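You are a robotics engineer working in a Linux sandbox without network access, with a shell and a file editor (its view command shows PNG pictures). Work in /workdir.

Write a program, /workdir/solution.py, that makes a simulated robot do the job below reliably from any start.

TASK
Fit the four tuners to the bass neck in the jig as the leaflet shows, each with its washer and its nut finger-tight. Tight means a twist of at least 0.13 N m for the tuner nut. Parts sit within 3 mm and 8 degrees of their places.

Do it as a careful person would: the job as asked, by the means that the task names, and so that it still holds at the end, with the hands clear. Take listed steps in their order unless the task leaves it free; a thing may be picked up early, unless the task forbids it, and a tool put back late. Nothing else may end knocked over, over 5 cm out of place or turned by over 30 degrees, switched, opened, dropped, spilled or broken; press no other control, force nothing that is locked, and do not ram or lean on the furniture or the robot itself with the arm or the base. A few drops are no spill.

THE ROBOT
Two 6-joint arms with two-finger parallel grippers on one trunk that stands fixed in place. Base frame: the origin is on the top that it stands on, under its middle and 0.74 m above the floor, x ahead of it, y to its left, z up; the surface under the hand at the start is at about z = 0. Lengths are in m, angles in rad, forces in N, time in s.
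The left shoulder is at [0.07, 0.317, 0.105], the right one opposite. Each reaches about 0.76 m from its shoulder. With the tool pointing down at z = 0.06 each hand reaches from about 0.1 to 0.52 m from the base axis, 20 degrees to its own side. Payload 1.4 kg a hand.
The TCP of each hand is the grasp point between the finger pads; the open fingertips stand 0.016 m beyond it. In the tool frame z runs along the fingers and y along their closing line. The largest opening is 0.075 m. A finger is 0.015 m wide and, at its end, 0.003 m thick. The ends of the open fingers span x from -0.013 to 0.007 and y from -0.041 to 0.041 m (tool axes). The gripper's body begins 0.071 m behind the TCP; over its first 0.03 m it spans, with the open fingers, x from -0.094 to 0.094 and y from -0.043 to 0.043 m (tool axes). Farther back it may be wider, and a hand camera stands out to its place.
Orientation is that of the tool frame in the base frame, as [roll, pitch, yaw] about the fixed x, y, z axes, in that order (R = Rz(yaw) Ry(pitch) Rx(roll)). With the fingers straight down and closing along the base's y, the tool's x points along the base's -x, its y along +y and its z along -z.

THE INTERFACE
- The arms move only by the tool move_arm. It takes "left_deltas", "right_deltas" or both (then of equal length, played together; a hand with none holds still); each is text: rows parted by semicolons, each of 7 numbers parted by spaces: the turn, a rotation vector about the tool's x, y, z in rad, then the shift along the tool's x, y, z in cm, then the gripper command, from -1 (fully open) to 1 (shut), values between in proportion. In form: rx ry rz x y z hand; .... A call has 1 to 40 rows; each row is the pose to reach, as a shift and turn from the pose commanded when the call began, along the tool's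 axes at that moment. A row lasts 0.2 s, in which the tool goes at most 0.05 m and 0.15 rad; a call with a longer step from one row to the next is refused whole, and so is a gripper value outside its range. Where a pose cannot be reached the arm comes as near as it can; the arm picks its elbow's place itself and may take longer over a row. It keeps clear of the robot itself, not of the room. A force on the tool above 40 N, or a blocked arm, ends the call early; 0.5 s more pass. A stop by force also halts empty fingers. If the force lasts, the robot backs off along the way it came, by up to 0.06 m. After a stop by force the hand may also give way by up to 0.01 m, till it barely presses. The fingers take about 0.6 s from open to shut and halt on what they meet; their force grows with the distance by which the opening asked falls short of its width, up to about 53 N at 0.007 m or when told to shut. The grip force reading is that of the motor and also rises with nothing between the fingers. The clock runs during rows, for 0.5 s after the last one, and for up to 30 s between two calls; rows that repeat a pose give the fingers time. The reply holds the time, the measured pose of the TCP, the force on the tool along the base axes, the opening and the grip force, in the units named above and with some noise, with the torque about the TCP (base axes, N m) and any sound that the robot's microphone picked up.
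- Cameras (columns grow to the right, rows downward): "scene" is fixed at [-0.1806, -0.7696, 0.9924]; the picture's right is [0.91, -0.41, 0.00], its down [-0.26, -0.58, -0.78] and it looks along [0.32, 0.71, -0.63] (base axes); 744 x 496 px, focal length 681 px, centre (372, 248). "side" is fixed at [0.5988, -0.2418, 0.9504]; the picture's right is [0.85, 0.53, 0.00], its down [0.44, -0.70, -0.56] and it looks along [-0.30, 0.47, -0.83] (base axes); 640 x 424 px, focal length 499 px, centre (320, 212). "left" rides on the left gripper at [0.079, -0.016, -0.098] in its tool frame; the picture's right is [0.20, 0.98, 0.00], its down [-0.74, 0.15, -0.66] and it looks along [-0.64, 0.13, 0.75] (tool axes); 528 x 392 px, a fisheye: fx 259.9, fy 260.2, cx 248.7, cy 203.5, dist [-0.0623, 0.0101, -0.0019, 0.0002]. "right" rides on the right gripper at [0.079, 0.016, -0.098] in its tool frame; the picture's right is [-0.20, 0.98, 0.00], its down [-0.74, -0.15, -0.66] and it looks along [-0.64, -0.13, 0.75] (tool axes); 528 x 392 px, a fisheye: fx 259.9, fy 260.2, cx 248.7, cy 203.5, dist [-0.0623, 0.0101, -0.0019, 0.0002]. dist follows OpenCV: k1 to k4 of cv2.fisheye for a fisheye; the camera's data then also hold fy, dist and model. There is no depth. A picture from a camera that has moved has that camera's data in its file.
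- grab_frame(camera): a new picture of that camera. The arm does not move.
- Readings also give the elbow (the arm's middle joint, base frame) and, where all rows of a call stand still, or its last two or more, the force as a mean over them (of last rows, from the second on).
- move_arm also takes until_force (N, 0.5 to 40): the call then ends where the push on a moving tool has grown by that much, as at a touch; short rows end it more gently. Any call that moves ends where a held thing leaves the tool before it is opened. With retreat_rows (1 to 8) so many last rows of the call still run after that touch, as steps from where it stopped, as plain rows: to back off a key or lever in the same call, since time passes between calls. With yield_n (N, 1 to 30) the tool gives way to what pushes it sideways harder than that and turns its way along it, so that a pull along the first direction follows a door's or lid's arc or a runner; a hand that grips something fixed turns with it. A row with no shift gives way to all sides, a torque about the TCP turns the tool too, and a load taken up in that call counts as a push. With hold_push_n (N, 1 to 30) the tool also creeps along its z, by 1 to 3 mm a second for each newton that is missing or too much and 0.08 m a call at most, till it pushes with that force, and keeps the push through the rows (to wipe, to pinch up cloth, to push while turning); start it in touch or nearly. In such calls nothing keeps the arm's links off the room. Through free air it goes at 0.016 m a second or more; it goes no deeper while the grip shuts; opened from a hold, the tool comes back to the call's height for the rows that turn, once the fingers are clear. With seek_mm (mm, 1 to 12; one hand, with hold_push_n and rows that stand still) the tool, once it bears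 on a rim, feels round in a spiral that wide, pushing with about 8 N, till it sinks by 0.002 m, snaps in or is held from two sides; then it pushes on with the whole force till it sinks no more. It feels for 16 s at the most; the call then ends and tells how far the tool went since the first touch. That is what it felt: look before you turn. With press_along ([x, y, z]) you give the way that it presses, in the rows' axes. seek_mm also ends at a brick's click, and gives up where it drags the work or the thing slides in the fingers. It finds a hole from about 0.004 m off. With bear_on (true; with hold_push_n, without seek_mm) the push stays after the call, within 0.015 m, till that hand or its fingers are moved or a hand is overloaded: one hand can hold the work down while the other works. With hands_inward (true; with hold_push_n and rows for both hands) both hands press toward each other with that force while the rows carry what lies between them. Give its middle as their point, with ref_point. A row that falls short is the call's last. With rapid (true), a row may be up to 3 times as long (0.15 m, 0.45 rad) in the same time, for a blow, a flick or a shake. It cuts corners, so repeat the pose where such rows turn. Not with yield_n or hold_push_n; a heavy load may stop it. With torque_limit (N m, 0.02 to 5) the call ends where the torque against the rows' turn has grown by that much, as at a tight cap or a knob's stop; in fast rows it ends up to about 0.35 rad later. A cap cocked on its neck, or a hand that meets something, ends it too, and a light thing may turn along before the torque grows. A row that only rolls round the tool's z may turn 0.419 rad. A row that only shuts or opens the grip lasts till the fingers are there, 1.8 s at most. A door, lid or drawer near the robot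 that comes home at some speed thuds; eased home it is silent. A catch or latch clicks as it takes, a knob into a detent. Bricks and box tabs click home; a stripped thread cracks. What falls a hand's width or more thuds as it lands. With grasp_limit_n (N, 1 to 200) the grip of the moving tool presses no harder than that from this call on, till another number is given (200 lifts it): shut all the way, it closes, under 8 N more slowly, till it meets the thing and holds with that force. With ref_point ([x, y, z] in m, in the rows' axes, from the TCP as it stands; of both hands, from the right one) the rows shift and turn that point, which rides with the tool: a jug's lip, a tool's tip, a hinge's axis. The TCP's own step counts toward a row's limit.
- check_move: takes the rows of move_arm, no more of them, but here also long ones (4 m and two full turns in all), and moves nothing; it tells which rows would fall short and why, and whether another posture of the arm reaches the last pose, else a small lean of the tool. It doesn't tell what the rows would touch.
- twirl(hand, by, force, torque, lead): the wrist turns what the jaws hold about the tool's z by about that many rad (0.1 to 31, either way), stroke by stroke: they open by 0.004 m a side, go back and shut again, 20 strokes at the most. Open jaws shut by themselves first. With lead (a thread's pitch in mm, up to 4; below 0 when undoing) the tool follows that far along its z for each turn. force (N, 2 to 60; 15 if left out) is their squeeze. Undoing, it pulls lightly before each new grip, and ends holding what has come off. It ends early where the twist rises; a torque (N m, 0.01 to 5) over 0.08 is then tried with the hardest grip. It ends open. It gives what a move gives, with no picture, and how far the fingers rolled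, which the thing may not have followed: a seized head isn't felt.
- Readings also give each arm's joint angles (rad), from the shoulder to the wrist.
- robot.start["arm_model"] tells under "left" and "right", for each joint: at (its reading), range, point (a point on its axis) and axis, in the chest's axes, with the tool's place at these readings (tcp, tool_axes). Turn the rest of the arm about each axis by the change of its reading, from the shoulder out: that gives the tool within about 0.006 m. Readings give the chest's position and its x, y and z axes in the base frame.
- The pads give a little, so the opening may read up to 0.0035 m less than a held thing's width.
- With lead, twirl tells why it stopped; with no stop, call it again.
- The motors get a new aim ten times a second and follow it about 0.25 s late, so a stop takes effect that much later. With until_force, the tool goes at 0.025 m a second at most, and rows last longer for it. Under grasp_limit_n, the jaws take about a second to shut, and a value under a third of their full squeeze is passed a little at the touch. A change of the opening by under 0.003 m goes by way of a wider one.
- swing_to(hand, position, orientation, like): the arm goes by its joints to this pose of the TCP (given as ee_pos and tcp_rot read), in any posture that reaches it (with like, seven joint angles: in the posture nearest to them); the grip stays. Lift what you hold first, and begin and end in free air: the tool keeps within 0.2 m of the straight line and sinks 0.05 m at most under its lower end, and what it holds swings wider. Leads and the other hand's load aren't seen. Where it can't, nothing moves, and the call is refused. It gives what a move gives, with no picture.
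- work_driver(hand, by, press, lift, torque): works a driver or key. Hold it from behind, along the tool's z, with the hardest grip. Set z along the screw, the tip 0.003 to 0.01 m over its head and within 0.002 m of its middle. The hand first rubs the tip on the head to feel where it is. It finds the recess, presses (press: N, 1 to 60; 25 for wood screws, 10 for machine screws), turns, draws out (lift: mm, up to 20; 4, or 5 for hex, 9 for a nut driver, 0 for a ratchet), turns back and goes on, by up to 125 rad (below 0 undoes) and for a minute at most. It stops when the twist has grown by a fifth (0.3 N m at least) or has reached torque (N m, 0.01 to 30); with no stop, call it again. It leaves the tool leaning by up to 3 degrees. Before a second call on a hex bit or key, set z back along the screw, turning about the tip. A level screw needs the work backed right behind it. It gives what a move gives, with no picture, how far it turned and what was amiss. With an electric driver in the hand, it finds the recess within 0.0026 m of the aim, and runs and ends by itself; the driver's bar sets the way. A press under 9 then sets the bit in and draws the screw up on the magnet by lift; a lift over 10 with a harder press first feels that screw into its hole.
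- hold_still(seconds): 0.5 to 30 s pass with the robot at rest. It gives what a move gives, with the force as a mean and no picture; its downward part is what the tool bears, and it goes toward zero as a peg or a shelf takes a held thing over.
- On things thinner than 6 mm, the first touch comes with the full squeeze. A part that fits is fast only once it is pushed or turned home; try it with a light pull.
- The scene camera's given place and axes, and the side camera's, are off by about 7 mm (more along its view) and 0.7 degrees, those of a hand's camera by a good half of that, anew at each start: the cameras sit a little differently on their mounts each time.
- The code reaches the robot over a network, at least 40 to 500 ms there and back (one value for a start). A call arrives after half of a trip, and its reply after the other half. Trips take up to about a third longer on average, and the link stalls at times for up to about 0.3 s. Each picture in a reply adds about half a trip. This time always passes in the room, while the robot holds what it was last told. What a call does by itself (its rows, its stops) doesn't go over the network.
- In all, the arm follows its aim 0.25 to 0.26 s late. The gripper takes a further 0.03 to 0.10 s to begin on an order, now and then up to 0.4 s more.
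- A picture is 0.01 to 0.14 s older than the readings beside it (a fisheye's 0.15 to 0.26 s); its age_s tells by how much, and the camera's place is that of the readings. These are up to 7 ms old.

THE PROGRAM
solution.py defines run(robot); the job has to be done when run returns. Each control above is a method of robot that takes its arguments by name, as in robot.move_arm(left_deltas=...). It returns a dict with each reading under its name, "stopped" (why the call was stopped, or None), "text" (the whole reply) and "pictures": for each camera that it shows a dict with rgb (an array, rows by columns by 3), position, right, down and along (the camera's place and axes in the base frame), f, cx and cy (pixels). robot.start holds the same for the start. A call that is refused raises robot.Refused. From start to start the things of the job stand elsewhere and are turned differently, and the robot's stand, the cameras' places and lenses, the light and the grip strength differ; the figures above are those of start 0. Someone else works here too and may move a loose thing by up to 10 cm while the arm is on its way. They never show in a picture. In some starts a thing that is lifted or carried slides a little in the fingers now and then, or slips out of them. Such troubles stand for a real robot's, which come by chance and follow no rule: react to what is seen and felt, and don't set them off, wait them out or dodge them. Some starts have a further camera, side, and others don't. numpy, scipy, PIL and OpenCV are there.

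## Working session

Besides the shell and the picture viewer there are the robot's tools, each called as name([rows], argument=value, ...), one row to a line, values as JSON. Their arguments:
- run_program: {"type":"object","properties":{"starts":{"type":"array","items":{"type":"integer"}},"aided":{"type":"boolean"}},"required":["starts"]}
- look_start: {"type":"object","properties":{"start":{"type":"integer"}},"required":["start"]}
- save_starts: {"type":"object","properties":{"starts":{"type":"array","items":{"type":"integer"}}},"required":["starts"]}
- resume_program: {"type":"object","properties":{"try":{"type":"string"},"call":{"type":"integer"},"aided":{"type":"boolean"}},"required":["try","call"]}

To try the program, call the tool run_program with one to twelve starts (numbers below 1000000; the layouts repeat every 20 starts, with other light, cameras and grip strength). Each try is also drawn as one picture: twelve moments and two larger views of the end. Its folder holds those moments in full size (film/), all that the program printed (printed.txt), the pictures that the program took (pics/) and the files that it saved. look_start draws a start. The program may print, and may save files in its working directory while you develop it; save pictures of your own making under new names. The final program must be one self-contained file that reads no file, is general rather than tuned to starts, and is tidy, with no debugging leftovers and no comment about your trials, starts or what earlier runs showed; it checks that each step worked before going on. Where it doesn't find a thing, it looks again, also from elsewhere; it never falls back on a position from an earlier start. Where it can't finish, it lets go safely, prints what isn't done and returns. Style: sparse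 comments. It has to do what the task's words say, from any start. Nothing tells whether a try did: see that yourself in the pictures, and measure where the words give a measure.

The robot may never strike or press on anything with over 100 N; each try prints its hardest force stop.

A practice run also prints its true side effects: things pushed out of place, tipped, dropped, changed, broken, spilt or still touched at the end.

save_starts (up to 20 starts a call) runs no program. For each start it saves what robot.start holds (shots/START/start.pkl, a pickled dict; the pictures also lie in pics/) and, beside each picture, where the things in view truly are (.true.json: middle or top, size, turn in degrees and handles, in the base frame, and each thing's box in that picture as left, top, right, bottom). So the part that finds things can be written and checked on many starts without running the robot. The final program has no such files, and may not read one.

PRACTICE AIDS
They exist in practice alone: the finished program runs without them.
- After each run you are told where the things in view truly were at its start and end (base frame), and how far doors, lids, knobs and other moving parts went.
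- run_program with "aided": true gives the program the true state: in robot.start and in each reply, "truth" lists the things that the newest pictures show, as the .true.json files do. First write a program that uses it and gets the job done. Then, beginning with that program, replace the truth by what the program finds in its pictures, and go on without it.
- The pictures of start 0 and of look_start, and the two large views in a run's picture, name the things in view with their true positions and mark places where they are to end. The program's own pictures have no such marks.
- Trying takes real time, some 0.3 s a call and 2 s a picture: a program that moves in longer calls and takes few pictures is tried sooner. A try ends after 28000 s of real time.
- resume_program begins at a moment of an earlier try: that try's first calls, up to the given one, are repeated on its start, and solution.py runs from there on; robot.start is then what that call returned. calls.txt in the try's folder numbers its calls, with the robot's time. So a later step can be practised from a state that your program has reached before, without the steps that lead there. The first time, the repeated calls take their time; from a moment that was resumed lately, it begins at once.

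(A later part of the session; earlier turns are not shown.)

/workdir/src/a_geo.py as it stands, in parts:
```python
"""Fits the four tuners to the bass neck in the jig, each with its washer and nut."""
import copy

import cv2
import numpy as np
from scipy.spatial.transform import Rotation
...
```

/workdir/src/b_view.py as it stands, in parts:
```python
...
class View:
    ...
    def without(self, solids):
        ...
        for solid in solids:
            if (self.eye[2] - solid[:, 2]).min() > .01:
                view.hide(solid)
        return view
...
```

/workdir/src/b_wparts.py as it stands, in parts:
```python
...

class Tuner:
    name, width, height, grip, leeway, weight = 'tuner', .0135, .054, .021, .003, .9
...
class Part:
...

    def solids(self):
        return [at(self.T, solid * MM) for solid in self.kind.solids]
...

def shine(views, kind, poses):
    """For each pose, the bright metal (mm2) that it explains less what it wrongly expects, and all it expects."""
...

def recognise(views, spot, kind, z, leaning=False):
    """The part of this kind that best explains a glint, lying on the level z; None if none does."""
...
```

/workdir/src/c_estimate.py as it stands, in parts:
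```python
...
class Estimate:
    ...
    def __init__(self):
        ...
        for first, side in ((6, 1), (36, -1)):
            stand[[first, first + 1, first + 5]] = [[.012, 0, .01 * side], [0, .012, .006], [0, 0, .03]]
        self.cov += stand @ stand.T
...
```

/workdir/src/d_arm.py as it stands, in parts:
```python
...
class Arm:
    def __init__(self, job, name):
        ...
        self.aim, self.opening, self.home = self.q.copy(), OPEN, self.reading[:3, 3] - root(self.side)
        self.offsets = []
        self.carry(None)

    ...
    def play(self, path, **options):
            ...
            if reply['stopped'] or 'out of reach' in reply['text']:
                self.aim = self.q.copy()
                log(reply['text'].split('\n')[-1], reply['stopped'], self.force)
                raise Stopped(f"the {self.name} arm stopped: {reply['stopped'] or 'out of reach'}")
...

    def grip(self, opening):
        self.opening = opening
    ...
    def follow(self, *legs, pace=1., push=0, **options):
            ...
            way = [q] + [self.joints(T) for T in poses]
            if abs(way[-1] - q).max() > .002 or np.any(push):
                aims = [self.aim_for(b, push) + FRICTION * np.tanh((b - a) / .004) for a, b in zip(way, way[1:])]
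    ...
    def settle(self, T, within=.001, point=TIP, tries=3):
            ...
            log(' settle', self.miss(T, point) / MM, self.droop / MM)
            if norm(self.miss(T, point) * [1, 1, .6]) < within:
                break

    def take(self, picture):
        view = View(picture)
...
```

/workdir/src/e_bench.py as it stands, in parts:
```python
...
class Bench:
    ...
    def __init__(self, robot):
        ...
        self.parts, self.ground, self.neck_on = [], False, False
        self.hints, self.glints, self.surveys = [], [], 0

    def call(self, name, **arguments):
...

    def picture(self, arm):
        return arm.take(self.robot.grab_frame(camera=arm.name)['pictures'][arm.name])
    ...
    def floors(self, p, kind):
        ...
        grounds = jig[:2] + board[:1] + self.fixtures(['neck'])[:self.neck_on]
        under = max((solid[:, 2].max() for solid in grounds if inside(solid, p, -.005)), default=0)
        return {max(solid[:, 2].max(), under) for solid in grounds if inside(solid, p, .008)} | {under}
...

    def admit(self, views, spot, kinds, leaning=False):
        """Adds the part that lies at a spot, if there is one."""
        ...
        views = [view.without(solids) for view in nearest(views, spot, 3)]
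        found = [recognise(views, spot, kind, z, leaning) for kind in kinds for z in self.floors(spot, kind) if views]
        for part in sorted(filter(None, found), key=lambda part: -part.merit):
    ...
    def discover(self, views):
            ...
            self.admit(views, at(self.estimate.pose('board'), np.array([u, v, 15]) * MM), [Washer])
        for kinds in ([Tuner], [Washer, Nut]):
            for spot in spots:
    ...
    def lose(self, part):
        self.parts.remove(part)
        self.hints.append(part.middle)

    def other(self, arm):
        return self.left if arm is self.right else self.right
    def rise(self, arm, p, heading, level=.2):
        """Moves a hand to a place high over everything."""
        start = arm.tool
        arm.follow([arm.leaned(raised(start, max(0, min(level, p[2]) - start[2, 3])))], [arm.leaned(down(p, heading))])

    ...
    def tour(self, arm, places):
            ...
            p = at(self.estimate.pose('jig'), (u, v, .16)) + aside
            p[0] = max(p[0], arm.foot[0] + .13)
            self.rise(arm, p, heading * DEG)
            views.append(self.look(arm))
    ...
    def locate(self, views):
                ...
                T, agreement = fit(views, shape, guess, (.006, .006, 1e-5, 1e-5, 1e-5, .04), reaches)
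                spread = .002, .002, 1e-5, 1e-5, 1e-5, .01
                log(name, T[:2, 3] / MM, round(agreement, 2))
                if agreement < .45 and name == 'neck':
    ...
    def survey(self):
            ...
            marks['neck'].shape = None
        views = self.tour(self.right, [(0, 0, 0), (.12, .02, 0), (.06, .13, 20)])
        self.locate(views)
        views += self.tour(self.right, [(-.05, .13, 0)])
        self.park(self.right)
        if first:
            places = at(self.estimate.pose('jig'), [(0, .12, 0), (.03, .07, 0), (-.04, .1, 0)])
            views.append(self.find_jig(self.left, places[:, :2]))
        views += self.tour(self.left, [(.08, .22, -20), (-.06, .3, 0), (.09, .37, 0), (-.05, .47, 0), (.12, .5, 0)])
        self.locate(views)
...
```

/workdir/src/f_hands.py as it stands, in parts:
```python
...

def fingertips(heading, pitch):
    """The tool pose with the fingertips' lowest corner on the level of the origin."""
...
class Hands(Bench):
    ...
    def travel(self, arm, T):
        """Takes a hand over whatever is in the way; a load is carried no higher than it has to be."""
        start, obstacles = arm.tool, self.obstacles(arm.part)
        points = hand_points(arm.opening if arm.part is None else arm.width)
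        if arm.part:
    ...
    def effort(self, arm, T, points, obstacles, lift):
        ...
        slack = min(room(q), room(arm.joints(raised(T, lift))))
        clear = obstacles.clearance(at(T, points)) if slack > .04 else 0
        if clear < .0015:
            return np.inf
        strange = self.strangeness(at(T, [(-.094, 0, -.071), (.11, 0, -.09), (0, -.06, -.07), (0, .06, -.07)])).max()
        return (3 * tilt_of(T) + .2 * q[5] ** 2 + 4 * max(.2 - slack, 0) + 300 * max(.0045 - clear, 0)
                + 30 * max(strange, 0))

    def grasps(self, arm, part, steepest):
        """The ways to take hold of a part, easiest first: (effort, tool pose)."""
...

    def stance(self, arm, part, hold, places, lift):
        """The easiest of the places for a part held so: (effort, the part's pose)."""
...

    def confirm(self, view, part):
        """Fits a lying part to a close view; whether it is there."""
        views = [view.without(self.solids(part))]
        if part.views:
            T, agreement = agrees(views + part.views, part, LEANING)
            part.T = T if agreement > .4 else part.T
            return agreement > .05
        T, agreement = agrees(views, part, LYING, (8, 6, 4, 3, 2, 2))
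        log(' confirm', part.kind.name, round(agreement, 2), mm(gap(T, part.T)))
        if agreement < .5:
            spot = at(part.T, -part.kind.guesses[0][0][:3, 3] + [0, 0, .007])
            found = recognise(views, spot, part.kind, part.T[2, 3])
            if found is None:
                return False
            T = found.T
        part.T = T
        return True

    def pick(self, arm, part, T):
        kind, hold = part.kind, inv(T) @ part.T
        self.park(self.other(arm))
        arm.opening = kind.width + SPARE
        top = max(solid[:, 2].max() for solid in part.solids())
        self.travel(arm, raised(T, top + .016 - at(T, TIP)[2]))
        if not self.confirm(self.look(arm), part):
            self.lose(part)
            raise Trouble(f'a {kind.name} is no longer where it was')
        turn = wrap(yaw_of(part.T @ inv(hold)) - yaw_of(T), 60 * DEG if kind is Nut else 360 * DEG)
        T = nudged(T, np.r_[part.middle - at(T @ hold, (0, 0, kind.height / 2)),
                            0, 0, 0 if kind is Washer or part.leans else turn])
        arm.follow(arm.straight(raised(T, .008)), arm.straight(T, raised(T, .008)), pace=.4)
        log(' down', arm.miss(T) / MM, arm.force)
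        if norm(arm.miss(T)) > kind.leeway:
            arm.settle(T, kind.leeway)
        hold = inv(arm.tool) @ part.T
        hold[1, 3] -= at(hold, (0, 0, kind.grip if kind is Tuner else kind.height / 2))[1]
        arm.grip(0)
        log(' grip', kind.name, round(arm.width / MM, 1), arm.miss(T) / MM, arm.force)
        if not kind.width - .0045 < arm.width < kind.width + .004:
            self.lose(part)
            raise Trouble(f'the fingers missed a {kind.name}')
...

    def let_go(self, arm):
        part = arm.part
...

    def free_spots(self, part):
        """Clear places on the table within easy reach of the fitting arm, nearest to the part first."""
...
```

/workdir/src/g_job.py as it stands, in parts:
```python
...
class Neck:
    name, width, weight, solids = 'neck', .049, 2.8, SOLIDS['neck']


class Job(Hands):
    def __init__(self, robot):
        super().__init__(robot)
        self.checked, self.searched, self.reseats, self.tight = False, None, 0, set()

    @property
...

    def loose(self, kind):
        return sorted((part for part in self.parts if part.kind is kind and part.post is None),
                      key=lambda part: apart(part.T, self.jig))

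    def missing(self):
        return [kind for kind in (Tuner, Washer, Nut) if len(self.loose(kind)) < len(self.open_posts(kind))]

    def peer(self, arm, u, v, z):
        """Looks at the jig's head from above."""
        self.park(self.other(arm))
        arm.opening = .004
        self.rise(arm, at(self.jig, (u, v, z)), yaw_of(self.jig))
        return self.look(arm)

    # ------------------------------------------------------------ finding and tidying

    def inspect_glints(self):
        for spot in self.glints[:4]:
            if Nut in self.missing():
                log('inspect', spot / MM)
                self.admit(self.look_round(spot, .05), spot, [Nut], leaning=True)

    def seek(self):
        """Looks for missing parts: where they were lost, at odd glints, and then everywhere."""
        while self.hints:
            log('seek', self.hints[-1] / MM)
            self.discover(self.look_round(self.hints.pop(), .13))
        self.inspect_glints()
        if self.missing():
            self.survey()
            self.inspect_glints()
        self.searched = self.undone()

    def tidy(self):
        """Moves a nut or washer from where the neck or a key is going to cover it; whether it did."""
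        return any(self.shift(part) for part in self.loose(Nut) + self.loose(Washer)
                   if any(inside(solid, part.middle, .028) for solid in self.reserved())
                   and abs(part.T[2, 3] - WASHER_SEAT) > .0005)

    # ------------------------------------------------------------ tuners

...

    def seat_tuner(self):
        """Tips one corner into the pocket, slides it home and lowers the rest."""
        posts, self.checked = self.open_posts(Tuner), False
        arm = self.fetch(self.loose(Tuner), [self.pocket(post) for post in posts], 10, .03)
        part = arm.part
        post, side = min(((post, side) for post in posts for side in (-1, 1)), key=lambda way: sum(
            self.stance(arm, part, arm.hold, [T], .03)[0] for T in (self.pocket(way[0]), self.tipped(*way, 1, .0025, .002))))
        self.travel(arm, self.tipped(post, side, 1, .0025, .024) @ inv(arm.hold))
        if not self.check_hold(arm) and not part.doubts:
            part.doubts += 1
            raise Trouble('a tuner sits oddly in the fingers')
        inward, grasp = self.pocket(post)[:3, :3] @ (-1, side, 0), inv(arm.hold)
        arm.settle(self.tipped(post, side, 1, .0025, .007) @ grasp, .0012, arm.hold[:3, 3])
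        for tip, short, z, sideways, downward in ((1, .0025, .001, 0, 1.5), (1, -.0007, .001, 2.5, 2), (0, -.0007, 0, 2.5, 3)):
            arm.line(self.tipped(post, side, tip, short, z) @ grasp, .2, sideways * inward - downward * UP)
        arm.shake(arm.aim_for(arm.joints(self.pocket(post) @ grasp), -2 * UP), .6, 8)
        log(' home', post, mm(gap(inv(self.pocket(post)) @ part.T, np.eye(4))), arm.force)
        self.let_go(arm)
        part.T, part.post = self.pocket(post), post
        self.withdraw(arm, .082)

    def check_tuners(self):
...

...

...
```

View /workdir/v/a.png

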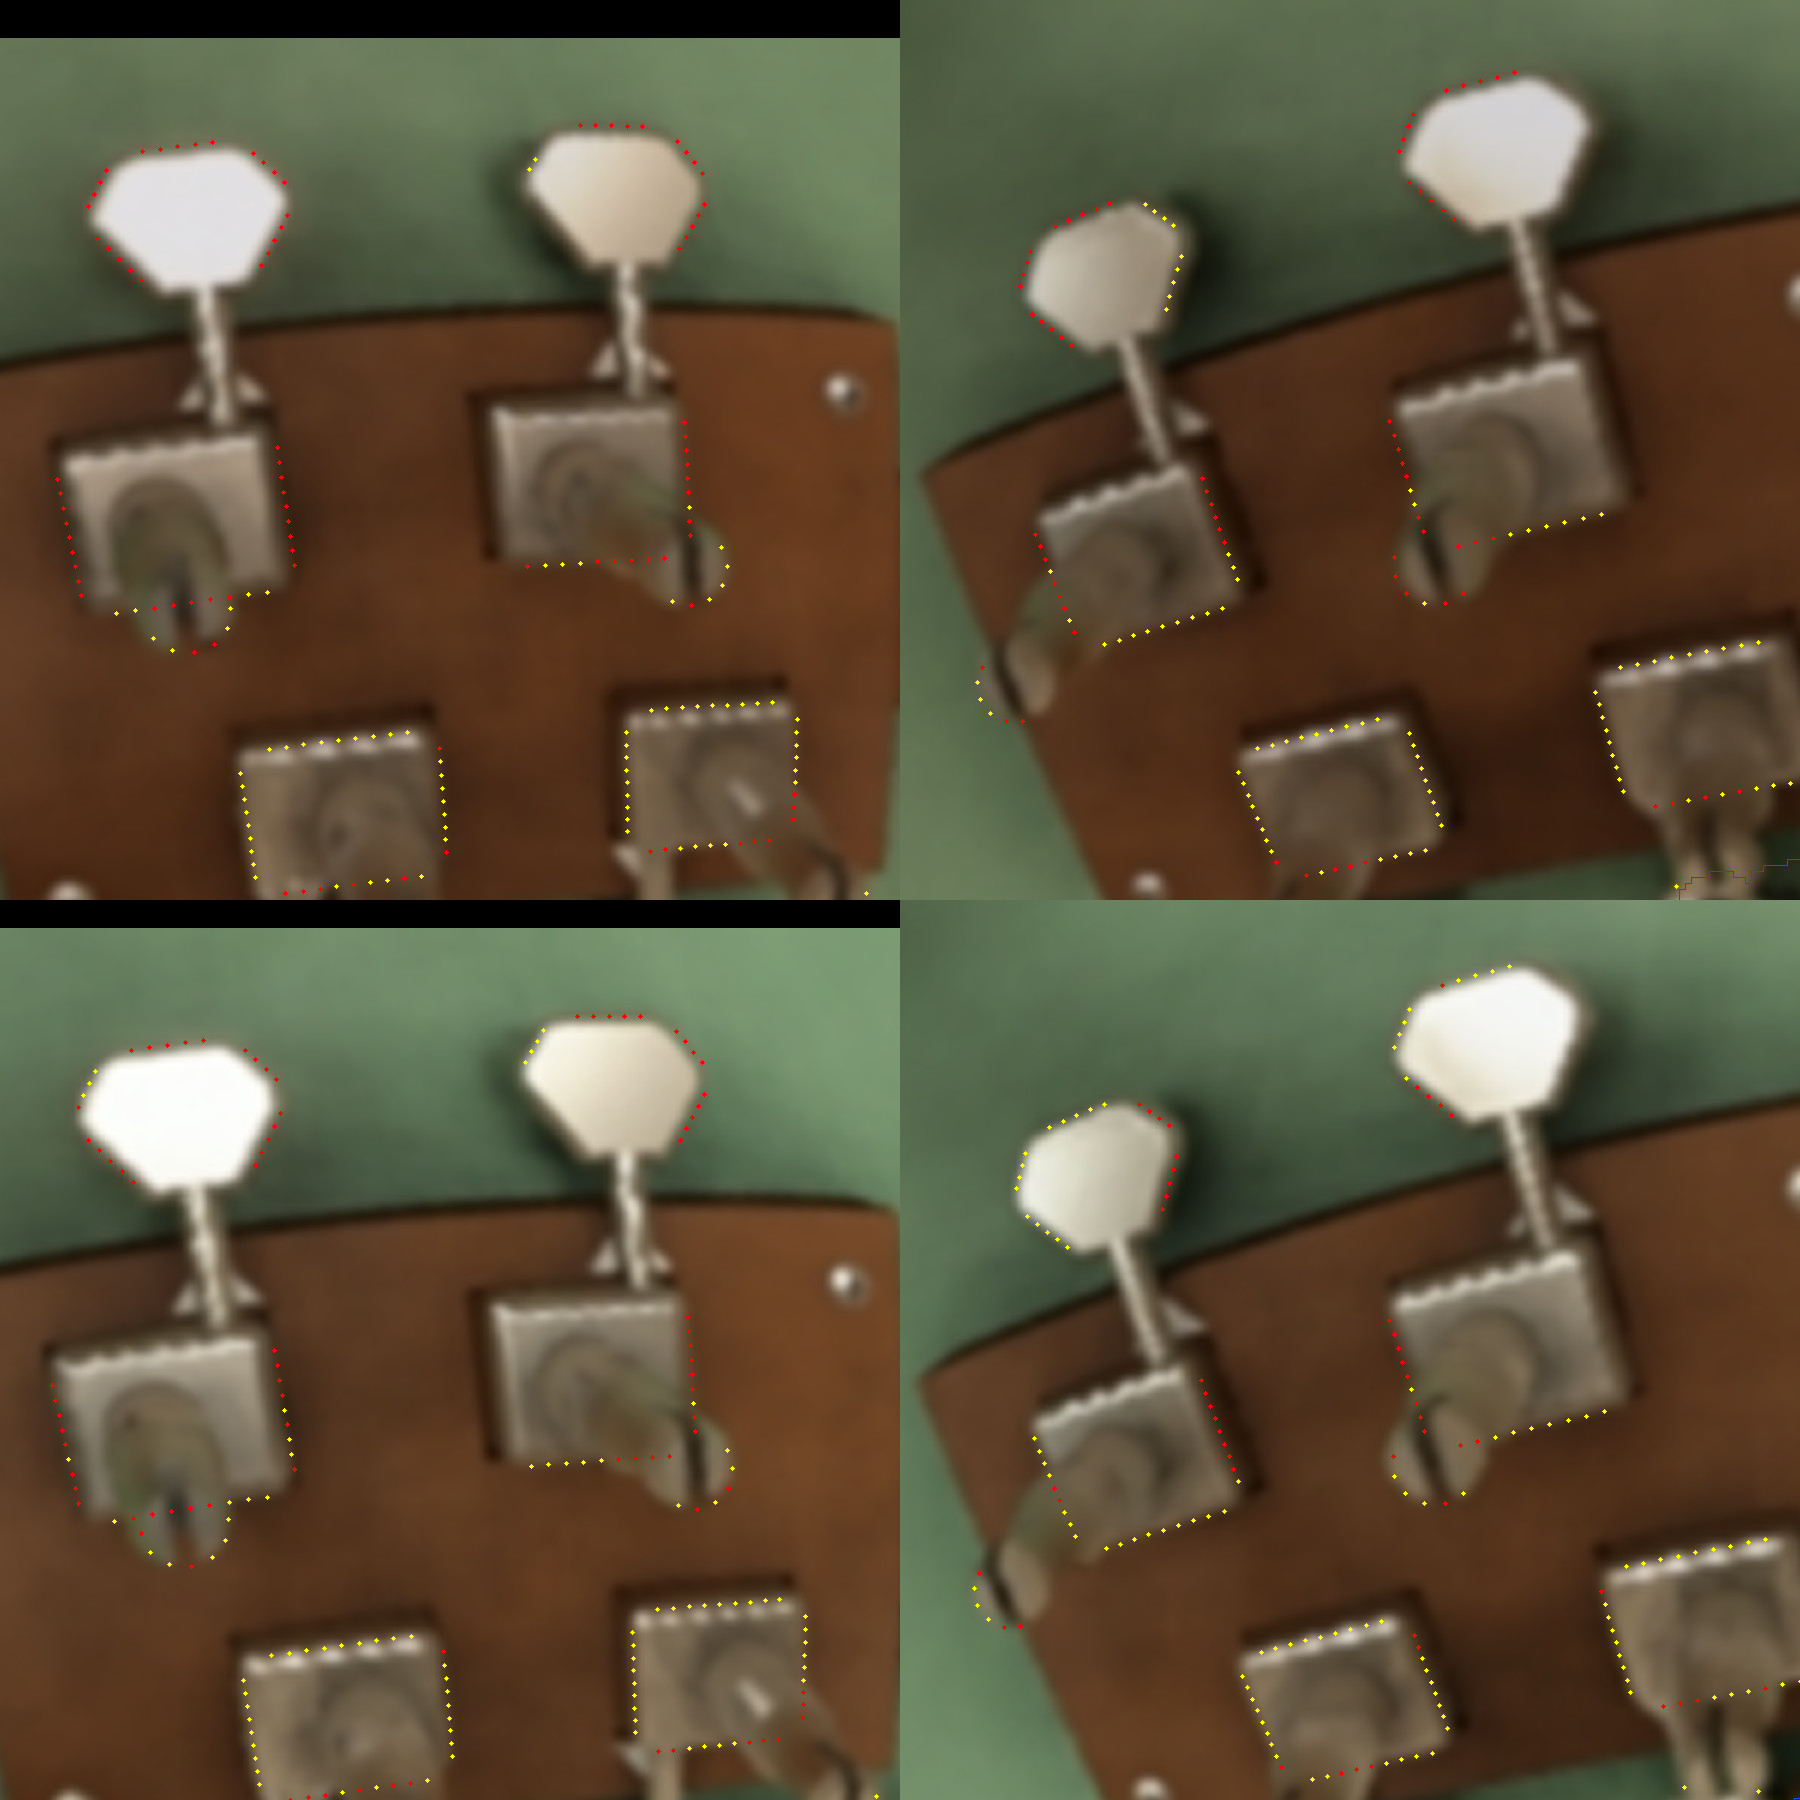

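```bash
cd /workdir; cp -r src tmp/src_017; cat tmp/ed.py; cat > tmp/e4.py <<'E'
import sys; sys.path.insert(0,'/workdir/tmp')
from ed import *
import os; os.chdir('/workdir')
sub('src/b_view.py',
("""            if (self.eye[2] - solid[:, 2]).min() > .01:
""","""            if (self.eye[2] - solid[:, 2]).min() > .01 or ((solid - self.eye) @ self.T[:3, 2]).min() > 0:
"""))
between('src/b_wparts.py','class Tuner:','def shine',
'''class Loose:
    spread, stuck, rake_height = (.003, .003, 1e-5, 1e-5, 1e-5, .1), False, .001
    rakes = np.vstack([ring(r, 24) for r in (.008, .014, .02, .026)])


class Tuner(Loose):
    name, width, height, grip, leeway, weight = 'tuner', .0135, .054, .021, .003, .9
    turns, slides = np.arange(0, 360, 10) * DEG, np.arange(0, .031, .005)
    housing = box(-12.2, 12.2, -16.8, 12.5)
    paddle = np.array([(32, -17.1), (44.3, -25), (53.1, -19), (53.1, -3), (44.3, 3), (32, -4.9)])
    solids = [prism(housing, 0, 11), prism(np.r_[paddle[1:5], [(12, -8.4), (12, -13.6)]], 2, 9.5),
              prism(polygon(7.3, 8), 11, 54)]
    shape = np.r_[outline(housing, 10.5, 9, METAL, (-1, .05)),
                  outline(box(-11.8, 11.8, -16.4, 12.1), 10.5, 9, METAL, (.25, 1), weight=.4),
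                  outline(paddle, 9.3, (5, 4, 5, 4, 5, 0), METAL, (-1, .05), trim=.15),
                  outline(paddle, 9.3, (5, 4, 5, 4, 5, 0), METAL, (.25, 1), trim=.15, weight=.4),
                  circle(0, 0, 53.4, 4.7, 12, METAL, (-1, 0))]
    faces = np.r_[upward(housing, 10.5, 8), upward(paddle, 9.3), upward(box(13, 32, -13.6, -8.4), 8)]
    gleam, guesses = 200, [[flat(0, 0, 0, yaw) @ flat(-.0425, .011) for yaw in np.arange(0, 360, 7.5) * DEG]]


class Washer(Loose):
    name, width, height, grip, leeway, weight = 'washer', .025, .002, -.003, .0016, 0
    turns, slides = np.arange(0, 360, 10) * DEG, (0, .002)
    solids = [prism(polygon(12.8, 12), 0, 2)]
    shape = np.r_[circle(0, 0, 2, 12.5, 28, METAL), circle(0, 0, 2, 7.7, 16, METAL, NEAR, .5, True)]
    faces = np.r_[band(9, 12, 2, (0, 0, 1), 135), band(11.3, 12, 2, (0, 0, 1), 165, .26)]
    gleam, guesses = 90, [[np.eye(4)]]


class Nut(Loose):
    name, width, height, grip, leeway, weight = 'nut', .019, .007, .0012, .0016, .1
    turns, slides, rake_height = np.arange(0, 360, 60) * DEG, (0, .003), .003
    solids = [prism(polygon(11, 6), 0, 7)]
    shape = np.r_[outline(polygon(10.9, 6), 7, 5, METAL, trim=.12), circle(0, 0, 7, 7.1, 18, METAL, inward=True)]
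    faces = np.vstack([band(r, 6, z, (0, 0, z / 3.5 - 1), 40, phase * DEG)
                       for z in (0, 7) for r, phase in ((9.3, 0), (8.3, 15), (8.3, 30), (8.3, 45))]
                      + [band(9.9, 6, z, ring(1, 6, 0, 30 * DEG), 115, phase * DEG)
                         for z in (2, 5) for phase in (15, 45)])
    gleam, guesses = 40, [[flat(0, 0, 0, yaw) for yaw in np.arange(0, 60, 10) * DEG]]


class LeaningNut(Nut):
    spread, stuck = (.002, .002, .001, .15, .15, .15), True
    gleam, guesses = 15, [[flat(0, 0, .0085, way * DEG) @ frame(turn=(0, tilt * DEG, 0)) @ flat(0, 0, -.0035, spin * DEG)
                           for way in range(0, 360, 20) for spin in (0, 30)] for tilt in (30, 45, 60)]


class UprightNut(Nut):
    """It stands on one flat, with x through its hole, and shows the opposite one."""
    height, stuck, rake_height, rakes = .019, True, .012, ring(.018, 2)
    solids = [prism(box(-3.5, 3.5, -11, 11), 0, 19)]
    shape = outline(box(-3.5, 3.5, -5.4, 5.4), 19, (5, 7, 5, 7), METAL, trim=.15)
    faces = upward(box(-4, 4, -6, 6), 19, cell=1.5)
    gleam, guesses = 35, [[flat(0, 0, 0, yaw) for yaw in np.arange(0, 180, 15) * DEG]]


class Part:
    def __init__(self, kind, T):
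        self.kind, self.T, self.post, self.doubts, self.stuck = kind, T, None, 0, kind.stuck

    def solids(self):
        return [at(self.T, solid * MM) for solid in self.kind.solids]

    @property
    def middle(self):
        return at(self.T, (0, 0, self.kind.height / 2))


''')
s=open('src/b_wparts.py').read(); s=s[:s.index('def recognise')]+'''def recognise(views, spot, kind, z):
    """The part of this kind that best explains a glint, lying on the level z; None if none does."""
    merit, found = 0, None
    for guesses in kind.guesses:
        poses = flat(*spot[:2], z) @ np.array(guesses)
        for step, reach in ((.003, .009), (.001, .002)):
            shifts = np.mgrid[-reach:reach + 1e-6:step, -reach:reach + 1e-6:step].reshape(2, -1).T
            poses = np.repeat(poses, len(shifts), 0)
            poses[:, :2, 3] += np.tile(shifts, (len(poses) // len(shifts), 1))
            gain = shine(views, kind, poses)[0]
            poses = poses[np.argsort(-gain)[:12]]
        if gain.max() > kind.gleam:
            part = Part(kind, poses[0])
            part.T, agreement = agrees(views, part, kind.spread)
            part.merit = np.sqrt(gain.max()) * agreement
            if kind is LeaningNut and tilt_of(part.T) < .25:
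                continue
            if agreement > .5 and part.merit > merit and not vanished(views, part):
                merit, found = part.merit, part
    return found
'''; open('src/b_wparts.py','w').write(s)
sub('src/c_estimate.py',
("""[[.012, 0, .01 * side], [0, .012, .006], [0, 0, .03]]""","""[[.015, 0, .07 * (.3 * side - .1)], [0, .015, -.013], [0, 0, .07]]"""))
sub('src/d_arm.py',
("        self.offsets = []\n","        self.offsets, self.adrift = [], False\n"),
("                self.aim = self.q.copy()\n","                self.aim, self.adrift = self.q.copy(), True\n"),
("""    def grip(self, opening):""",'''    def anchor(self):
        """Sets the robot's own aim anew, which an early stop has left uncertain."""
        if self.adrift:
            T, self.adrift = forward(self.side, self.aim), False
            self.job.call('swing_to', hand=self.name, position=T[:3, 3].tolist(), like=np.insert(self.q, 2, 0).tolist(),
                          orientation=Rotation.from_matrix(T[:3, :3]).as_euler('xyz').tolist())

    def grip(self, opening):'''),
("""            if abs(way[-1] - q).max() > .002 or""","""            if min(map(room, way[1:])) < min(room(q), 0) - .02:
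                raise Trouble('a place is out of reach')
            if abs(way[-1] - q).max() > .002 or"""),
("""            if norm(self.miss(T, point) * [1, 1, .6]) < within:
                break
""","""            if norm(self.miss(T, point) * [1, 1, .6]) < within:
                return
        self.adrift |= norm(self.miss(T, point)) > .003
"""),
("""    def solids(self):""",'''    def hull(self, T):
        """The outermost points of the hand, its camera and the wrist."""
        wrist = at(T, -TCP)
        corners = at(T, [(-.094, -.043, -.071), (-.094, .043, -.071), (0, -.06, -.07), (0, .06, -.07), (.11, 0, -.09)])
        return np.r_[corners, at(flat(*wrist, self.outward(wrist)), [(.085, -.03, 0), (.085, .03, 0)])]

    def cramped(self, T):
        """Whether the hand would come too near the arm's own foot or the trunk."""
        camera, trunk = at(T, (.079, 0, -.098)), (self.job.right.foot + self.job.left.foot) / 2 - (.06, 0, 0)
        return (self.reach(at(T, -TCP)) < .148 or (self.reach(camera) < .095 and camera[2] < .2)
                or (T[2, 3] < .08 and norm((self.hull(T) - trunk)[:, :2]).min() < .085))

    def solids(self):'''))
sub('src/e_bench.py',
("        self.hints, self.glints, self.surveys = [], [], 0\n","        self.hints, self.glints, self.surveys, self.searched, self.fickle = [], [], 0, None, 0\n"),
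("""    def picture(self, arm):""",'''    def whim(self):
        """A little chance in each choice, so that what went wrong is not tried the same way again."""
        return self.fickle * self.estimate.random.random()

    def picture(self, arm):'''),
("kinds, leaning=False):","kinds):"),("kind, z, leaning) for","kind, z) for"),
("        under = max((solid","""        if kind.stuck:
            return [0] * any(inside(solid, p, .025) or kind is UprightNut for solid in self.fixtures())
        under = max((solid"""),
("([Tuner], [Washer, Nut])","([Tuner], [Washer, Nut, LeaningNut])"),
("        self.hints.append(part.middle)\n","        self.hints.append(part.middle)\n        self.searched = None\n"),
("""        start = arm.tool
        arm.follow([arm.leaned(raised(start, max(0""","""        arm.anchor()
        start = arm.tool
        arm.follow([arm.leaned(raised(start, max(0"""),
("spread = .002, .002, 1e-5, 1e-5, 1e-5, .01\n","spread = .004, .004, 1e-5, 1e-5, 1e-5, .02\n"),
("""        views = self.tour(self.right, [(0, 0, 0), (.12, .02, 0), (.06, .13, 20)])
        self.locate(views)
        views += self.tour(self.right, [(-.05, .13, 0)])
""","""        self.locate(self.tour(self.right, [(0, 0, 0), (.12, .02, 0), (.06, .13, 20)]))
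        views = self.tour(self.right, [(-.05, .13, 0), (.1, .11, 10), (.13, -.01, 0), (0, -.03, 0)])
"""),
("            views.append(self.find_jig(self.left, places[:, :2]))\n","            self.find_jig(self.left, places[:, :2])\n"),
("            p[0] = max(p[0], arm.foot[0] + .13)\n","            p[0] = max(p[0], arm.foot[0] + .14)\n"),
)
sub('src/f_hands.py',
("""def fingertips(""",'''def openness(points, solids):
    """How far places lie from the nearest solid, seen from above."""
    return Obstacles([solid + UP for solid in solids]).distances(points * [1, 1, 0] + UP / 2)


def fingertips('''),
("""        start, obstacles = arm.tool, self.obstacles(arm.part)
""","""        arm.anchor()
        start, obstacles = arm.tool, self.obstacles(arm.part)
"""),
("if slack > .04 else 0","if slack > .04 and not arm.cramped(T) else 0"),
("""        strange = self.strangeness(at(T, [(-.094, 0, -.071), (.11, 0, -.09), (0, -.06, -.07), (0, .06, -.07)])).max()
""",""),
("                + 30 * max(strange, 0))","                + 30 * max(self.strangeness(arm.hull(T)).max() + .01, 0) + self.whim())"),
)
between('src/f_hands.py','    def grasps(','    def stance(',
'''    def grasps(self, arm, part, steepest, askew=False):
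        """The ways to take hold of a part, easiest first: (effort, tool pose)."""
        kind, obstacles = part.kind, self.obstacles(part)
        levels = [(0, kind.grip)] + [(.2, .0005)] * (kind.grip < 0)
        turns = [(0, 0)] + [(.5, a * DEG) for a in (15, 30, 45) if askew and kind is Nut]
        points = np.r_[hand_points(kind.width), hand_points(kind.width + SPARE)]
        found = []
        for (low, z), (off, turn), heading, pitch in product(levels, turns, kind.turns, range(0, steepest + 1, 10)):
            T = part.T @ flat(0, 0, z) @ fingertips(heading + turn, pitch * DEG)
            effort = self.effort(arm, T, points, obstacles, kind.height - kind.grip + .02)
            if effort < np.inf:
                found.append((low + off + effort, T))
        return sorted(found, key=lambda pair: pair[0])

''')
between('src/f_hands.py','    def confirm(','    def let_go(',
'''    def confirm(self, view, part):
        """Fits a lying part to a close view; whether it is there."""
        views = [view.without(self.solids(part))]
        T, agreement = agrees(views, part, part.kind.spread, (8, 6, 4, 3, 2, 2))
        log(' confirm', part.kind.name, round(agreement, 2), mm(gap(T, part.T)))
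        if agreement < .5:
            spot = at(part.T, -part.kind.guesses[0][0][:3, 3] + [0, 0, .007])
            found = recognise(views, spot, part.kind, part.T[2, 3])
            if found is None:
                return False
            T = found.T
        part.T = T
        return True

    def pick(self, arm, part, T):
        kind, hold = part.kind, inv(T) @ part.T
        self.park(self.other(arm))
        arm.opening = kind.width + SPARE
        self.travel(arm, raised(T, part.T[2, 3] + kind.height + .016 - at(T, TIP)[2]))
        if not (self.confirm(self.look(arm), part) or self.confirm(self.look(arm), part)):
            self.lose(part)
            raise Trouble(f'a {kind.name} is no longer where it was')
        turn = wrap(yaw_of(part.T @ inv(hold)) - yaw_of(T), 60 * DEG) if kind is Nut else 0
        T = nudged(T, np.r_[part.T[:3, 3] - (T @ hold)[:3, 3], 0, 0, turn])
        if self.obstacles(part).clearance(at(T, hand_points(arm.opening))) < 0 or room(arm.joints(T)) < .02:
            raise Trouble(f'a {kind.name} lies otherwise than it seemed to')
        arm.follow(arm.straight(raised(T, .008)), arm.straight(T, raised(T, .008)), pace=.4)
        log(' down', arm.miss(T) / MM, arm.force)
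        if norm(arm.miss(T)) > kind.leeway:
            arm.settle(T, kind.leeway)
        if norm(arm.miss(T)) > kind.leeway + .0025:
            raise Trouble(f'the fingers do not get down round a {kind.name}')
        if kind is Washer and at(T, TIP)[2] > part.T[2, 3]:
            arm.line(T, .2, -3 * UP)
        hold = inv(arm.tool) @ part.T
        hold[1, 3] -= at(hold, (0, 0, kind.grip if kind is Tuner else kind.height / 2))[1]
        arm.grip(0)
        log(' grip', kind.name, round(arm.width / MM, 1), arm.miss(T) / MM, arm.force)
        if not kind.width - .0045 < arm.width < kind.width + .004:
            self.lose(part)
            raise Trouble(f'the fingers missed a {kind.name}')
        part.source = part.T
        arm.carry(part, hold)
        arm.line(raised(T, .018))
        self.check_hold(arm)

    def check_hold(self, arm):
        """Measures how the part sits in the fingers; whether it was made out."""
        view, part = self.look(arm), arm.part
        if not arm.holds:
            raise Trouble(f'a {part.kind.name} has slipped out')
        fits = [agrees([view], Part(part.kind, arm.tool @ flat(0, 0, slide) @ arm.hold),
                       (.0015, .0015, .002 if slide else .0007, .04, .04, .06), (6, 4, 3, 2, 2), False)
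                for slide in part.kind.slides]
        T, agreement = fits[0] if fits[0][1] > .6 else best(fits)
        log(' hold', round(agreement, 2), mm(gap(inv(arm.tool) @ T, arm.hold)), round(arm.width / MM, 1))
        if agreement > .45:
            part.T, arm.hold = T, inv(arm.tool) @ T
        return agreement > .45

''')
s=open('src/f_hands.py').read(); s=s[:s.index('    def free_spots(')]+'''    def loose(self, kind):
        return sorted((part for part in self.parts if issubclass(part.kind, kind) and part.post is None),
                      key=lambda part: apart(part.T, self.estimate.pose('jig')) + .3 * self.whim())

    def free_spots(self, part):
        """Clear places on the table within easy reach of the fitting arm, the best for the part first."""
        grid = np.mgrid[.11:.48:.01, -.34:.56:.01, 0:1].reshape(3, -1).T
        reach, strange = self.fitter.reach(grid), self.strangeness(grid)
        clear = np.minimum(openness(grid, self.fixtures() + self.solids(part)), openness(grid, self.reserved()) - .012)
        cost = norm(grid - part.T[:3, 3]) - 4 * np.minimum(clear, .045) + 4 * np.maximum(strange, -.07)
        good = (reach > .19) & (reach < .42) & (strange < -.045) & (clear > .026)
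        return grid[good][np.argsort(cost[good])]

    def resting_place(self, arm, part, hold, spots):
        """The pose in which a part held so can be laid down on one of the spots; None if there is none."""
        obstacles, points = self.obstacles(part), np.vstack(part.kind.solids) * MM
        for p in spots[arm.reach(spots) < .48][:60]:
            places = [flat(*p, yaw) for yaw in np.arange(0, 360, 20) * DEG]
            places = [T for T in places if obstacles.clearance(at(T, points) + [0, 0, .004]) > .01
                      and self.strangeness(at(T, points)).max() < -.025]
            lift = max(.0005 - at(inv(hold), TIP)[2], 0)
            effort, place = self.stance(arm, part, hold, [raised(T, lift) for T in places], .03)
            if effort < 3 * tilt_of(hold) + .8 + self.fickle:
                return place

    def put_aside(self, arm):
        """Lays the part in a hand down on a free place, or else back where it came from."""
        part = arm.part
        place = self.resting_place(arm, part, arm.hold, self.free_spots(part))
        place = part.source if place is None else place
        log(' to', place[:3, 3] / MM)
        self.travel(arm, raised(place, .025) @ inv(arm.hold))
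        if part.kind is Tuner:
            self.check_hold(arm)
        target = place @ inv(arm.hold)
        arm.line(target, .25)
        log(' put', arm.miss(target) / MM, arm.force)
        if abs(arm.miss(target)[2]) > .0015:
            arm.settle(target, .002, tries=1)
        self.let_go(arm)
        part.T = place if place is part.source else flat(*part.middle[:2], 0, yaw_of(part.T))
        self.withdraw(arm, place[2, 3] + max(part.kind.height, .02) + .016)

    def shift(self, part):
        """Lays a part on a clear place within easy reach of the fitting arm; whether there was a way."""
        options = [(effort + .3 * (arm is not self.fitter), arm, T) for arm in self.arms
                   for effort, T in self.grasps(arm, part, 40, askew=True)[:3]]
        spots = self.free_spots(part)
        for effort, arm, T in sorted(options, key=lambda option: option[0]):
            if self.resting_place(arm, part, inv(T) @ part.T, spots) is not None:
                log('shift', part.kind.name, arm.name, round(effort, 2), part.T[:3, 3] / MM, round(tilt_of(T) / DEG))
                self.pick(arm, part, T)
                self.put_aside(arm)
                return True
        return False

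    def rake(self, part):
        """Draws a nut or washer with the shut fingertips toward open ground, where it comes to lie flat."""
        obstacles, points, floor = self.obstacles(part), hand_points(.001), max(part.solids()[0][:, 2].min(), 0)
        walls = [solid for solid in self.fixtures() + self.solids(part) if solid[:, 2].max() > floor + .004]
        shifts = at(flat(0, 0, 0, yaw_of(part.T)), part.kind.rakes)
        worth = np.minimum(openness(part.middle + shifts, walls), .025) - .15 * norm(shifts)
        shift = shifts[np.argmax([value + .005 * self.whim() for value in worth])]
        way, options = flat(*part.middle[:2], floor + part.kind.rake_height, np.arctan2(shift[1], shift[0])), []
        for heading in (-np.pi / 2, np.pi / 2):
            stroke = [way @ flat(s, 0) @ fingertips(heading, 0) for s in np.arange(-.018, norm(shift) - .008, .003)]
            for i, T in enumerate(stroke):
                while obstacles.clearance(at(stroke[i], points)) < .002:
                    stroke[i] = raised(stroke[i], .001)
            options += [(sum(self.effort(arm, T, points, obstacles, .04) + 50 * T[2, 3] for T in stroke), arm, stroke)
                        for arm in self.arms]
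        effort, arm, stroke = min(options, key=lambda option: option[0])
        log('rake', part.kind.__name__, arm.name, round(effort, 2), part.middle / MM, shift / MM, [round(at(T, TIP)[2] / MM) for T in stroke])
        self.lose(part)
        if effort == np.inf:
            raise Trouble(f'there is no way to get at a {part.kind.name}')
        self.park(self.other(arm))
        arm.opening = .001
        self.travel(arm, raised(stroke[0], .025))
        if vanished([self.look(arm)], part):
            raise Trouble(f'a {part.kind.name} is no longer where it was')
        arm.line(stroke[0], .3)
        arm.settle(stroke[0], .0015, tries=1)
        arm.follow(stroke, pace=.06)
        log(' raked', arm.miss(stroke[-1]) / MM, arm.force)
        self.withdraw(arm, floor + .035)

    def fetch(self, kind, places, steepest, lift):
        """Picks a part up in a hand that can set it at one of the places. Returns the hand."""
        for part in self.loose(kind):
            for _ in range(0 if part.stuck else 3):
                choice = (np.inf,)
                for arm in self.arms:
                    far = 2.5 * (arm is not self.fitter and arm.reach(places[0][:3, 3]) > .38)
                    for effort, T in self.grasps(arm, part, steepest)[:40]:
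                        if far + effort >= choice[0]:
                            break
                        total = far + effort + self.stance(arm, part, inv(T) @ part.T, places, lift)[0]
                        choice = min(choice, (total, arm, T), key=lambda option: option[0])
                if choice[0] > 2.5 + self.fickle and self.shift(part):
                    continue
                if choice[0] == np.inf:
                    part.stuck = kind is not Tuner
                    break
                total, arm, T = choice
                log('fetch', part.kind.name, arm.name, round(total, 2), part.T[:3, 3] / MM, round(tilt_of(T) / DEG))
                self.pick(arm, part, T)
                return arm
        raise Trouble(f'no {kind.name} can be picked up')

    def look_round(self, p, level):
        """Pictures of a place from three sides, from no lower than `level` and clear of walls."""
        arm = min(self.arms, key=lambda arm: abs(arm.reach(p) - .3))
        self.park(self.other(arm))
        arm.opening = .004
        obstacles, points, views = self.obstacles(), hand_points(.004), []
        inward = at(self.estimate.pose('jig'), (.07, .2, 0)) - p
        for turn in np.array([-50, 0, 50]) * DEG:
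            for back, z in product(np.arange(0, .15, .02), np.arange(level, .17, .01)):
                place = p + back * inward / max(norm(inward), .14)
                way = arm.outward(place)
                place = arm.foot + at(flat(0, 0, 0, way), (np.clip(arm.reach(place), .17, .5), 0, 0))
                T = arm.leaned(flat(*place[:2], z, way + turn) @ down((.01, 0, 0)))
                if (obstacles.clearance(at(T, points) - [0, 0, .008]) > .012 and not arm.cramped(T)
                        and self.strangeness(arm.hull(T)).max() < .005):
                    break
            self.travel(arm, T)
            views.append(self.look(arm))
        return views
'''; open('src/f_hands.py','w').write(s)
sub('src/a_geo.py',("import copy\n","import copy\nfrom collections import Counter\nfrom itertools import product\n"))
sub('src/g_job.py',
("'neck', .049, 2.8, SOLIDS['neck']","'neck', .049, 2.8, SOLIDS['neck']\n    stuck = False"),
("        self.checked, self.searched, self.reseats, self.tight = False, None, 0, set()\n","        self.checked, self.leeway, self.tight = False, .002, set()\n"),
("""    def loose(self, kind):
        return sorted((part for part in self.parts if part.kind is kind and part.post is None),
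                      key=lambda part: apart(part.T, self.jig))

""",""))
between('src/g_job.py','    def inspect_glints(','    # ------------------------------------------------------------ tuners',
'''    def inspect(self, spots):
        """Looks closely at spots for a washer or nut that is missing."""
        for spot in spots:
            if {Washer, Nut} & set(self.missing()):
                log('inspect', spot / MM)
                self.admit(self.look_round(spot, .05), spot, [Washer, Nut, LeaningNut, UprightNut])

    def inspect_posts(self):
        """Finds a washer or nut that has come to sit on a post by itself."""
        kind = Washer if self.open_posts(Washer) else Nut
        views = self.look_round(self.jig[:3, 3], .11) if self.neck_on and kind in self.missing() else []
        for post in self.open_posts(kind) if views else ():
            seen = [self.round_post(view, post) for view in views]
            if kind is Washer:
                part = Part(Washer, self.on_post(post, 0)) if self.has_washer(seen, post) else None
            else:
                part = recognise(seen, self.on_post(post, 0)[:3, 3], Nut, self.on_post(post, .007)[2, 3])
            if part and apart(part.T, self.on_post(post, 0)) < .003:
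                part.post, part.arm, part.turned = post, self.fitter, 0
                part.heading = yaw_of(inv(self.on_post(post, 0)) @ part.T)
                self.parts.append(part)

    def seek(self):
        """Looks for missing parts: where they were lost, on the posts, at odd glints, and then everywhere."""
        while self.hints and self.missing():
            hint = self.hints.pop()
            log('seek', hint / MM)
            self.discover(self.look_round(hint, .12))
            self.glints.sort(key=lambda p: norm(p - hint))
        self.inspect_posts()
        self.inspect(self.glints[:4])
        if self.missing():
            self.survey()
            self.inspect(self.glints[:6])
        self.searched = self.undone()

    def awkward(self):
        """The nuts and washers that cannot be picked up, or lie where a tuner or the neck is to go."""
        room, margin = (self.reserved()[2:], .014) if self.open_posts(Tuner) else (self.reserved(), .034)
        return [part for part in self.loose(Nut) + self.loose(Washer)
                if part.stuck or (not self.neck_on and abs(part.T[2, 3] - WASHER_SEAT) > .0005 and part.doubts < 2
                                  and any(inside(solid, part.middle, margin) for solid in room))]

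    def tidy(self):
        part = self.awkward()[0]
        if part.stuck or not self.shift(part):
            self.rake(part)
        part.doubts += 1

''')
between('src/g_job.py','    def seat_tuner(','    # ------------------------------------------------------------ the neck',
'''    def seat_tuner(self):
        """Tips one corner into the pocket, slides it home and lowers the rest."""
        posts, self.checked = self.open_posts(Tuner), False
        arm = self.fetch(Tuner, [self.pocket(post) for post in posts], 10, .03)
        part = arm.part
        efforts = {(post, side): sum(self.stance(arm, part, arm.hold, [T], .03)[0] for T in (
            self.pocket(post), self.tipped(post, side, 1, .0025, .002))) for post in posts for side in (-1, 1)}
        post, side = min(efforts, key=efforts.get)
        for _ in range(3):
            self.travel(arm, self.tipped(post, side, 1, .0025, .025) @ inv(arm.hold))
            if not self.check_hold(arm) and not self.fickle:
                raise Trouble('a tuner sits oddly in the fingers')
            inward, grasp = self.pocket(post)[:3, :3] @ (-1, side, 0), inv(arm.hold)
            arm.settle(self.tipped(post, side, 1, .0025, .007) @ grasp, .0012, arm.hold[:3, 3])
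            for tip, short, z, sideways, downward in ((1, .0025, .001, 0, 1.5), (1, -.0007, .001, 2.5, 2),
                                                      (0, -.0007, 0, 2.5, 3)):
                arm.line(self.tipped(post, side, tip, short, z) @ grasp, .2, sideways * inward - downward * UP)
            arm.shake(arm.aim_for(arm.joints(self.pocket(post) @ grasp), -2 * UP), .6, 8)
            log(' home', post, side, mm(gap(inv(self.pocket(post)) @ part.T, np.eye(4))), arm.force)
            if part.T[2, 3] < POCKET_FLOOR + .0014:
                break
            arm.line(raised(arm.tool, .015), .3)
            side = -side if efforts[post, -side] < np.inf else side
        else:
            raise Trouble('a tuner does not sink into its pocket')
        self.let_go(arm)
        part.T, part.post = self.pocket(post), post
        self.withdraw(arm, .082)

    def check_tuners(self):
        views = [self.peer(self.right, .005, v, .13) for v in (-.06, .05)]
        for part in self.fitted(Tuner):
            seen = [view.without(self.solids(part)) for view in views]
            T, agreement = best(agrees(seen, Part(Tuner, nudged(part.T, np.r_[shift, 0, 0, 0])), Tuner.spread,
                                       (5, 4, 3, 2, 2, 2), False) for shift in np.r_[ring(0, 1), ring(.003, 6)])
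            log(' tuner', part.post, round(agreement, 2), mm(gap(inv(part.T) @ T, np.eye(4))))
            if part.doubts < 2 and (agreement < .25 or apart(T, part.T) > self.leeway):
                part.T, part.post, part.doubts = T, None, part.doubts + 1
        self.checked = not self.open_posts(Tuner)

''')
sub('src/g_job.py',
("""                if slack > .05 and min(obstacles.clearance(at(T @ grasp, points)) for T in (start, goal)) > .002:
                    found.append((grasp, -2 * pitch - 40 * abs(shift) - 6 * max(.2 - slack, 0)))""",
"""                if slack > .05 and min(obstacles.clearance(at(T @ grasp, points)) for T in (start, goal)) > .002:
                    found.append((grasp, -2 * pitch - 40 * abs(shift) - 6 * max(.2 - slack, 0) - self.whim()))"""),
("""        view = self.look(arm)
        shaft =""","""        view = self.look(arm)
        view = view if 'neck' in view.agreed else self.look(arm)
        shaft ="""),
("""        self.travel(arm, raised(self.estimate.pose('neck') @ grasp, .09))
        self.look(arm)
        arm.line(raised(self.estimate.pose('neck') @ grasp, .045))
""","""        self.travel(arm, raised(self.estimate.pose('neck') @ grasp, .055))
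        self.look(arm)
        arm.line(raised(self.estimate.pose('neck') @ grasp, .04))
"""),
("""            raise Trouble('the headstock has caught on a tuner')""","""            self.leeway *= .7
            for part in self.fitted(Tuner):
                part.doubts = 1
            raise Trouble('the headstock has caught on a tuner')"""),
("arm = self.fetch(self.loose(kind), places, steepest, .045)","arm = self.fetch(kind, places, steepest, .045)"),
("""        self.look(arm)
        grasp, point =""","""        self.check_hold(arm)
        grasp, point ="""),
("""    def thread_on(""",'''    def round_post(self, view, post):
        return view.without([at(self.on_post(post, 0), prism(polygon(5.5, 8), 0, 28) * MM)])

    def has_washer(self, views, post):
        face = at(self.on_post(post, 0), ring(.0102, 24, .002))
        bare = np.concatenate([sample(view.wood, view.project(face))[view.sees(face)] for view in views])
        log(' washer', post, len(bare), round(float(bare.mean()), 2) if len(bare) else None)
        return len(bare) > 4 and bare.mean() < .5

    def thread_on('''))
between('src/g_job.py','        for look in (lambda','    def start_nut(',
'''        if not self.has_washer([self.round_post(self.look(arm), post)], post):
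            self.lose(washer)
            raise Trouble('a washer is not seen on its post')

''')
sub('src/g_job.py',
("""        if arm.opening > 0:
            arm.opening = Nut.width + .014
""","""        if arm.opening > 0:
            self.park(self.other(arm))
            arm.opening, heading = Nut.width + .014, first - (first - heading) % sixth
"""),
("""        if self.neck_on:
            return self.fit_washer if self.open_posts(Washer) else self.start_nut
        if self.tidy():
            return lambda: None
""","""        if self.awkward():
            return self.tidy
        if self.neck_on:
            return self.fit_washer if self.open_posts(Washer) else self.start_nut
"""))
between('src/g_job.py','    def work(','def run(',
'''    def work(self):
        steps, troubles, troubled = Counter(), Counter(), False
        while (troubled or self.undone()) and steps[self.undone()] < 40 + 3 * troubled:
            stage = self.undone()
            steps[stage], self.fickle = steps[stage] + 1, min(.4 * troubles[stage], 1.2)
            try:
                step = self.recover if troubled else self.next_step()
                step()
                troubled = False
                mark(self, step.__name__)
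                log('parts', *(f'{p.kind.__name__[0]}{(p.middle / MM).round().astype(int)}' for p in self.parts if p.post is None)) if step.__name__ in ('survey', 'seek') else 0  # log
            except Trouble as trouble:
                print(f'Trouble: {trouble}.')
                troubles[stage], troubled = troubles[stage] + 1, True
        for arm in self.arms:
            try:
                if arm.opening == 0:
                    arm.grip(OPEN)
                self.park(arm)
            except Trouble as trouble:
                print(f'Trouble: {trouble}.')
        print(f'Not done: {self.undone()}.' if self.undone() else 'All four tuners are fitted.')


''')
E
python tmp/e4.py && python build.py && python -c "import core" && grep -n "LYING\|LEANING\|\.leans\|\.views\|reseats" src/*
```

```text
def sub(f,*pairs):
    f='/workdir/src/'+f; s=open(f).read()
    for a,b in pairs:
        assert s.count(a)==1,(f,a,s.count(a))
        s=s.replace(a,b)
    open(f,'w').write(s)
def between(f,a,b,new):
    f='/workdir/src/'+f; s=open(f).read(); i=s.index(a); j=s.index(b,i) if b else len(s)
    open(f,'w').write(s[:i]+new+s[j:])Traceback (most recent call last):
  File "/workdir/tmp/e4.py", line 4, in <module>
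    sub('src/b_view.py',
    ~~~^^^^^^^^^^^^^^^^^
    ("""            if (self.eye[2] - solid[:, 2]).min() > .01:
    ^^^^^^^^^^^^^^^^^^^^^^^^^^^^^^^^^^^^^^^^^^^^^^^^^^^^^^^^^^^
    ""","""            if (self.eye[2] - solid[:, 2]).min() > .01 or ((solid - self.eye) @ self.T[:3, 2]).min() > 0:
    ^^^^^^^^^^^^^^^^^^^^^^^^^^^^^^^^^^^^^^^^^^^^^^^^^^^^^^^^^^^^^^^^^^^^^^^^^^^^^^^^^^^^^^^^^^^^^^^^^^^^^^^^^^^^^^^^
    """))
    ^^^^^
  File "/workdir/tmp/ed.py", line 2, in sub
    f='/workdir/src/'+f; s=open(f).read()
                           ~~~~^^^
FileNotFoundError: [Errno 2] No such file or directory: '/workdir/src/src/b_view.py'
```

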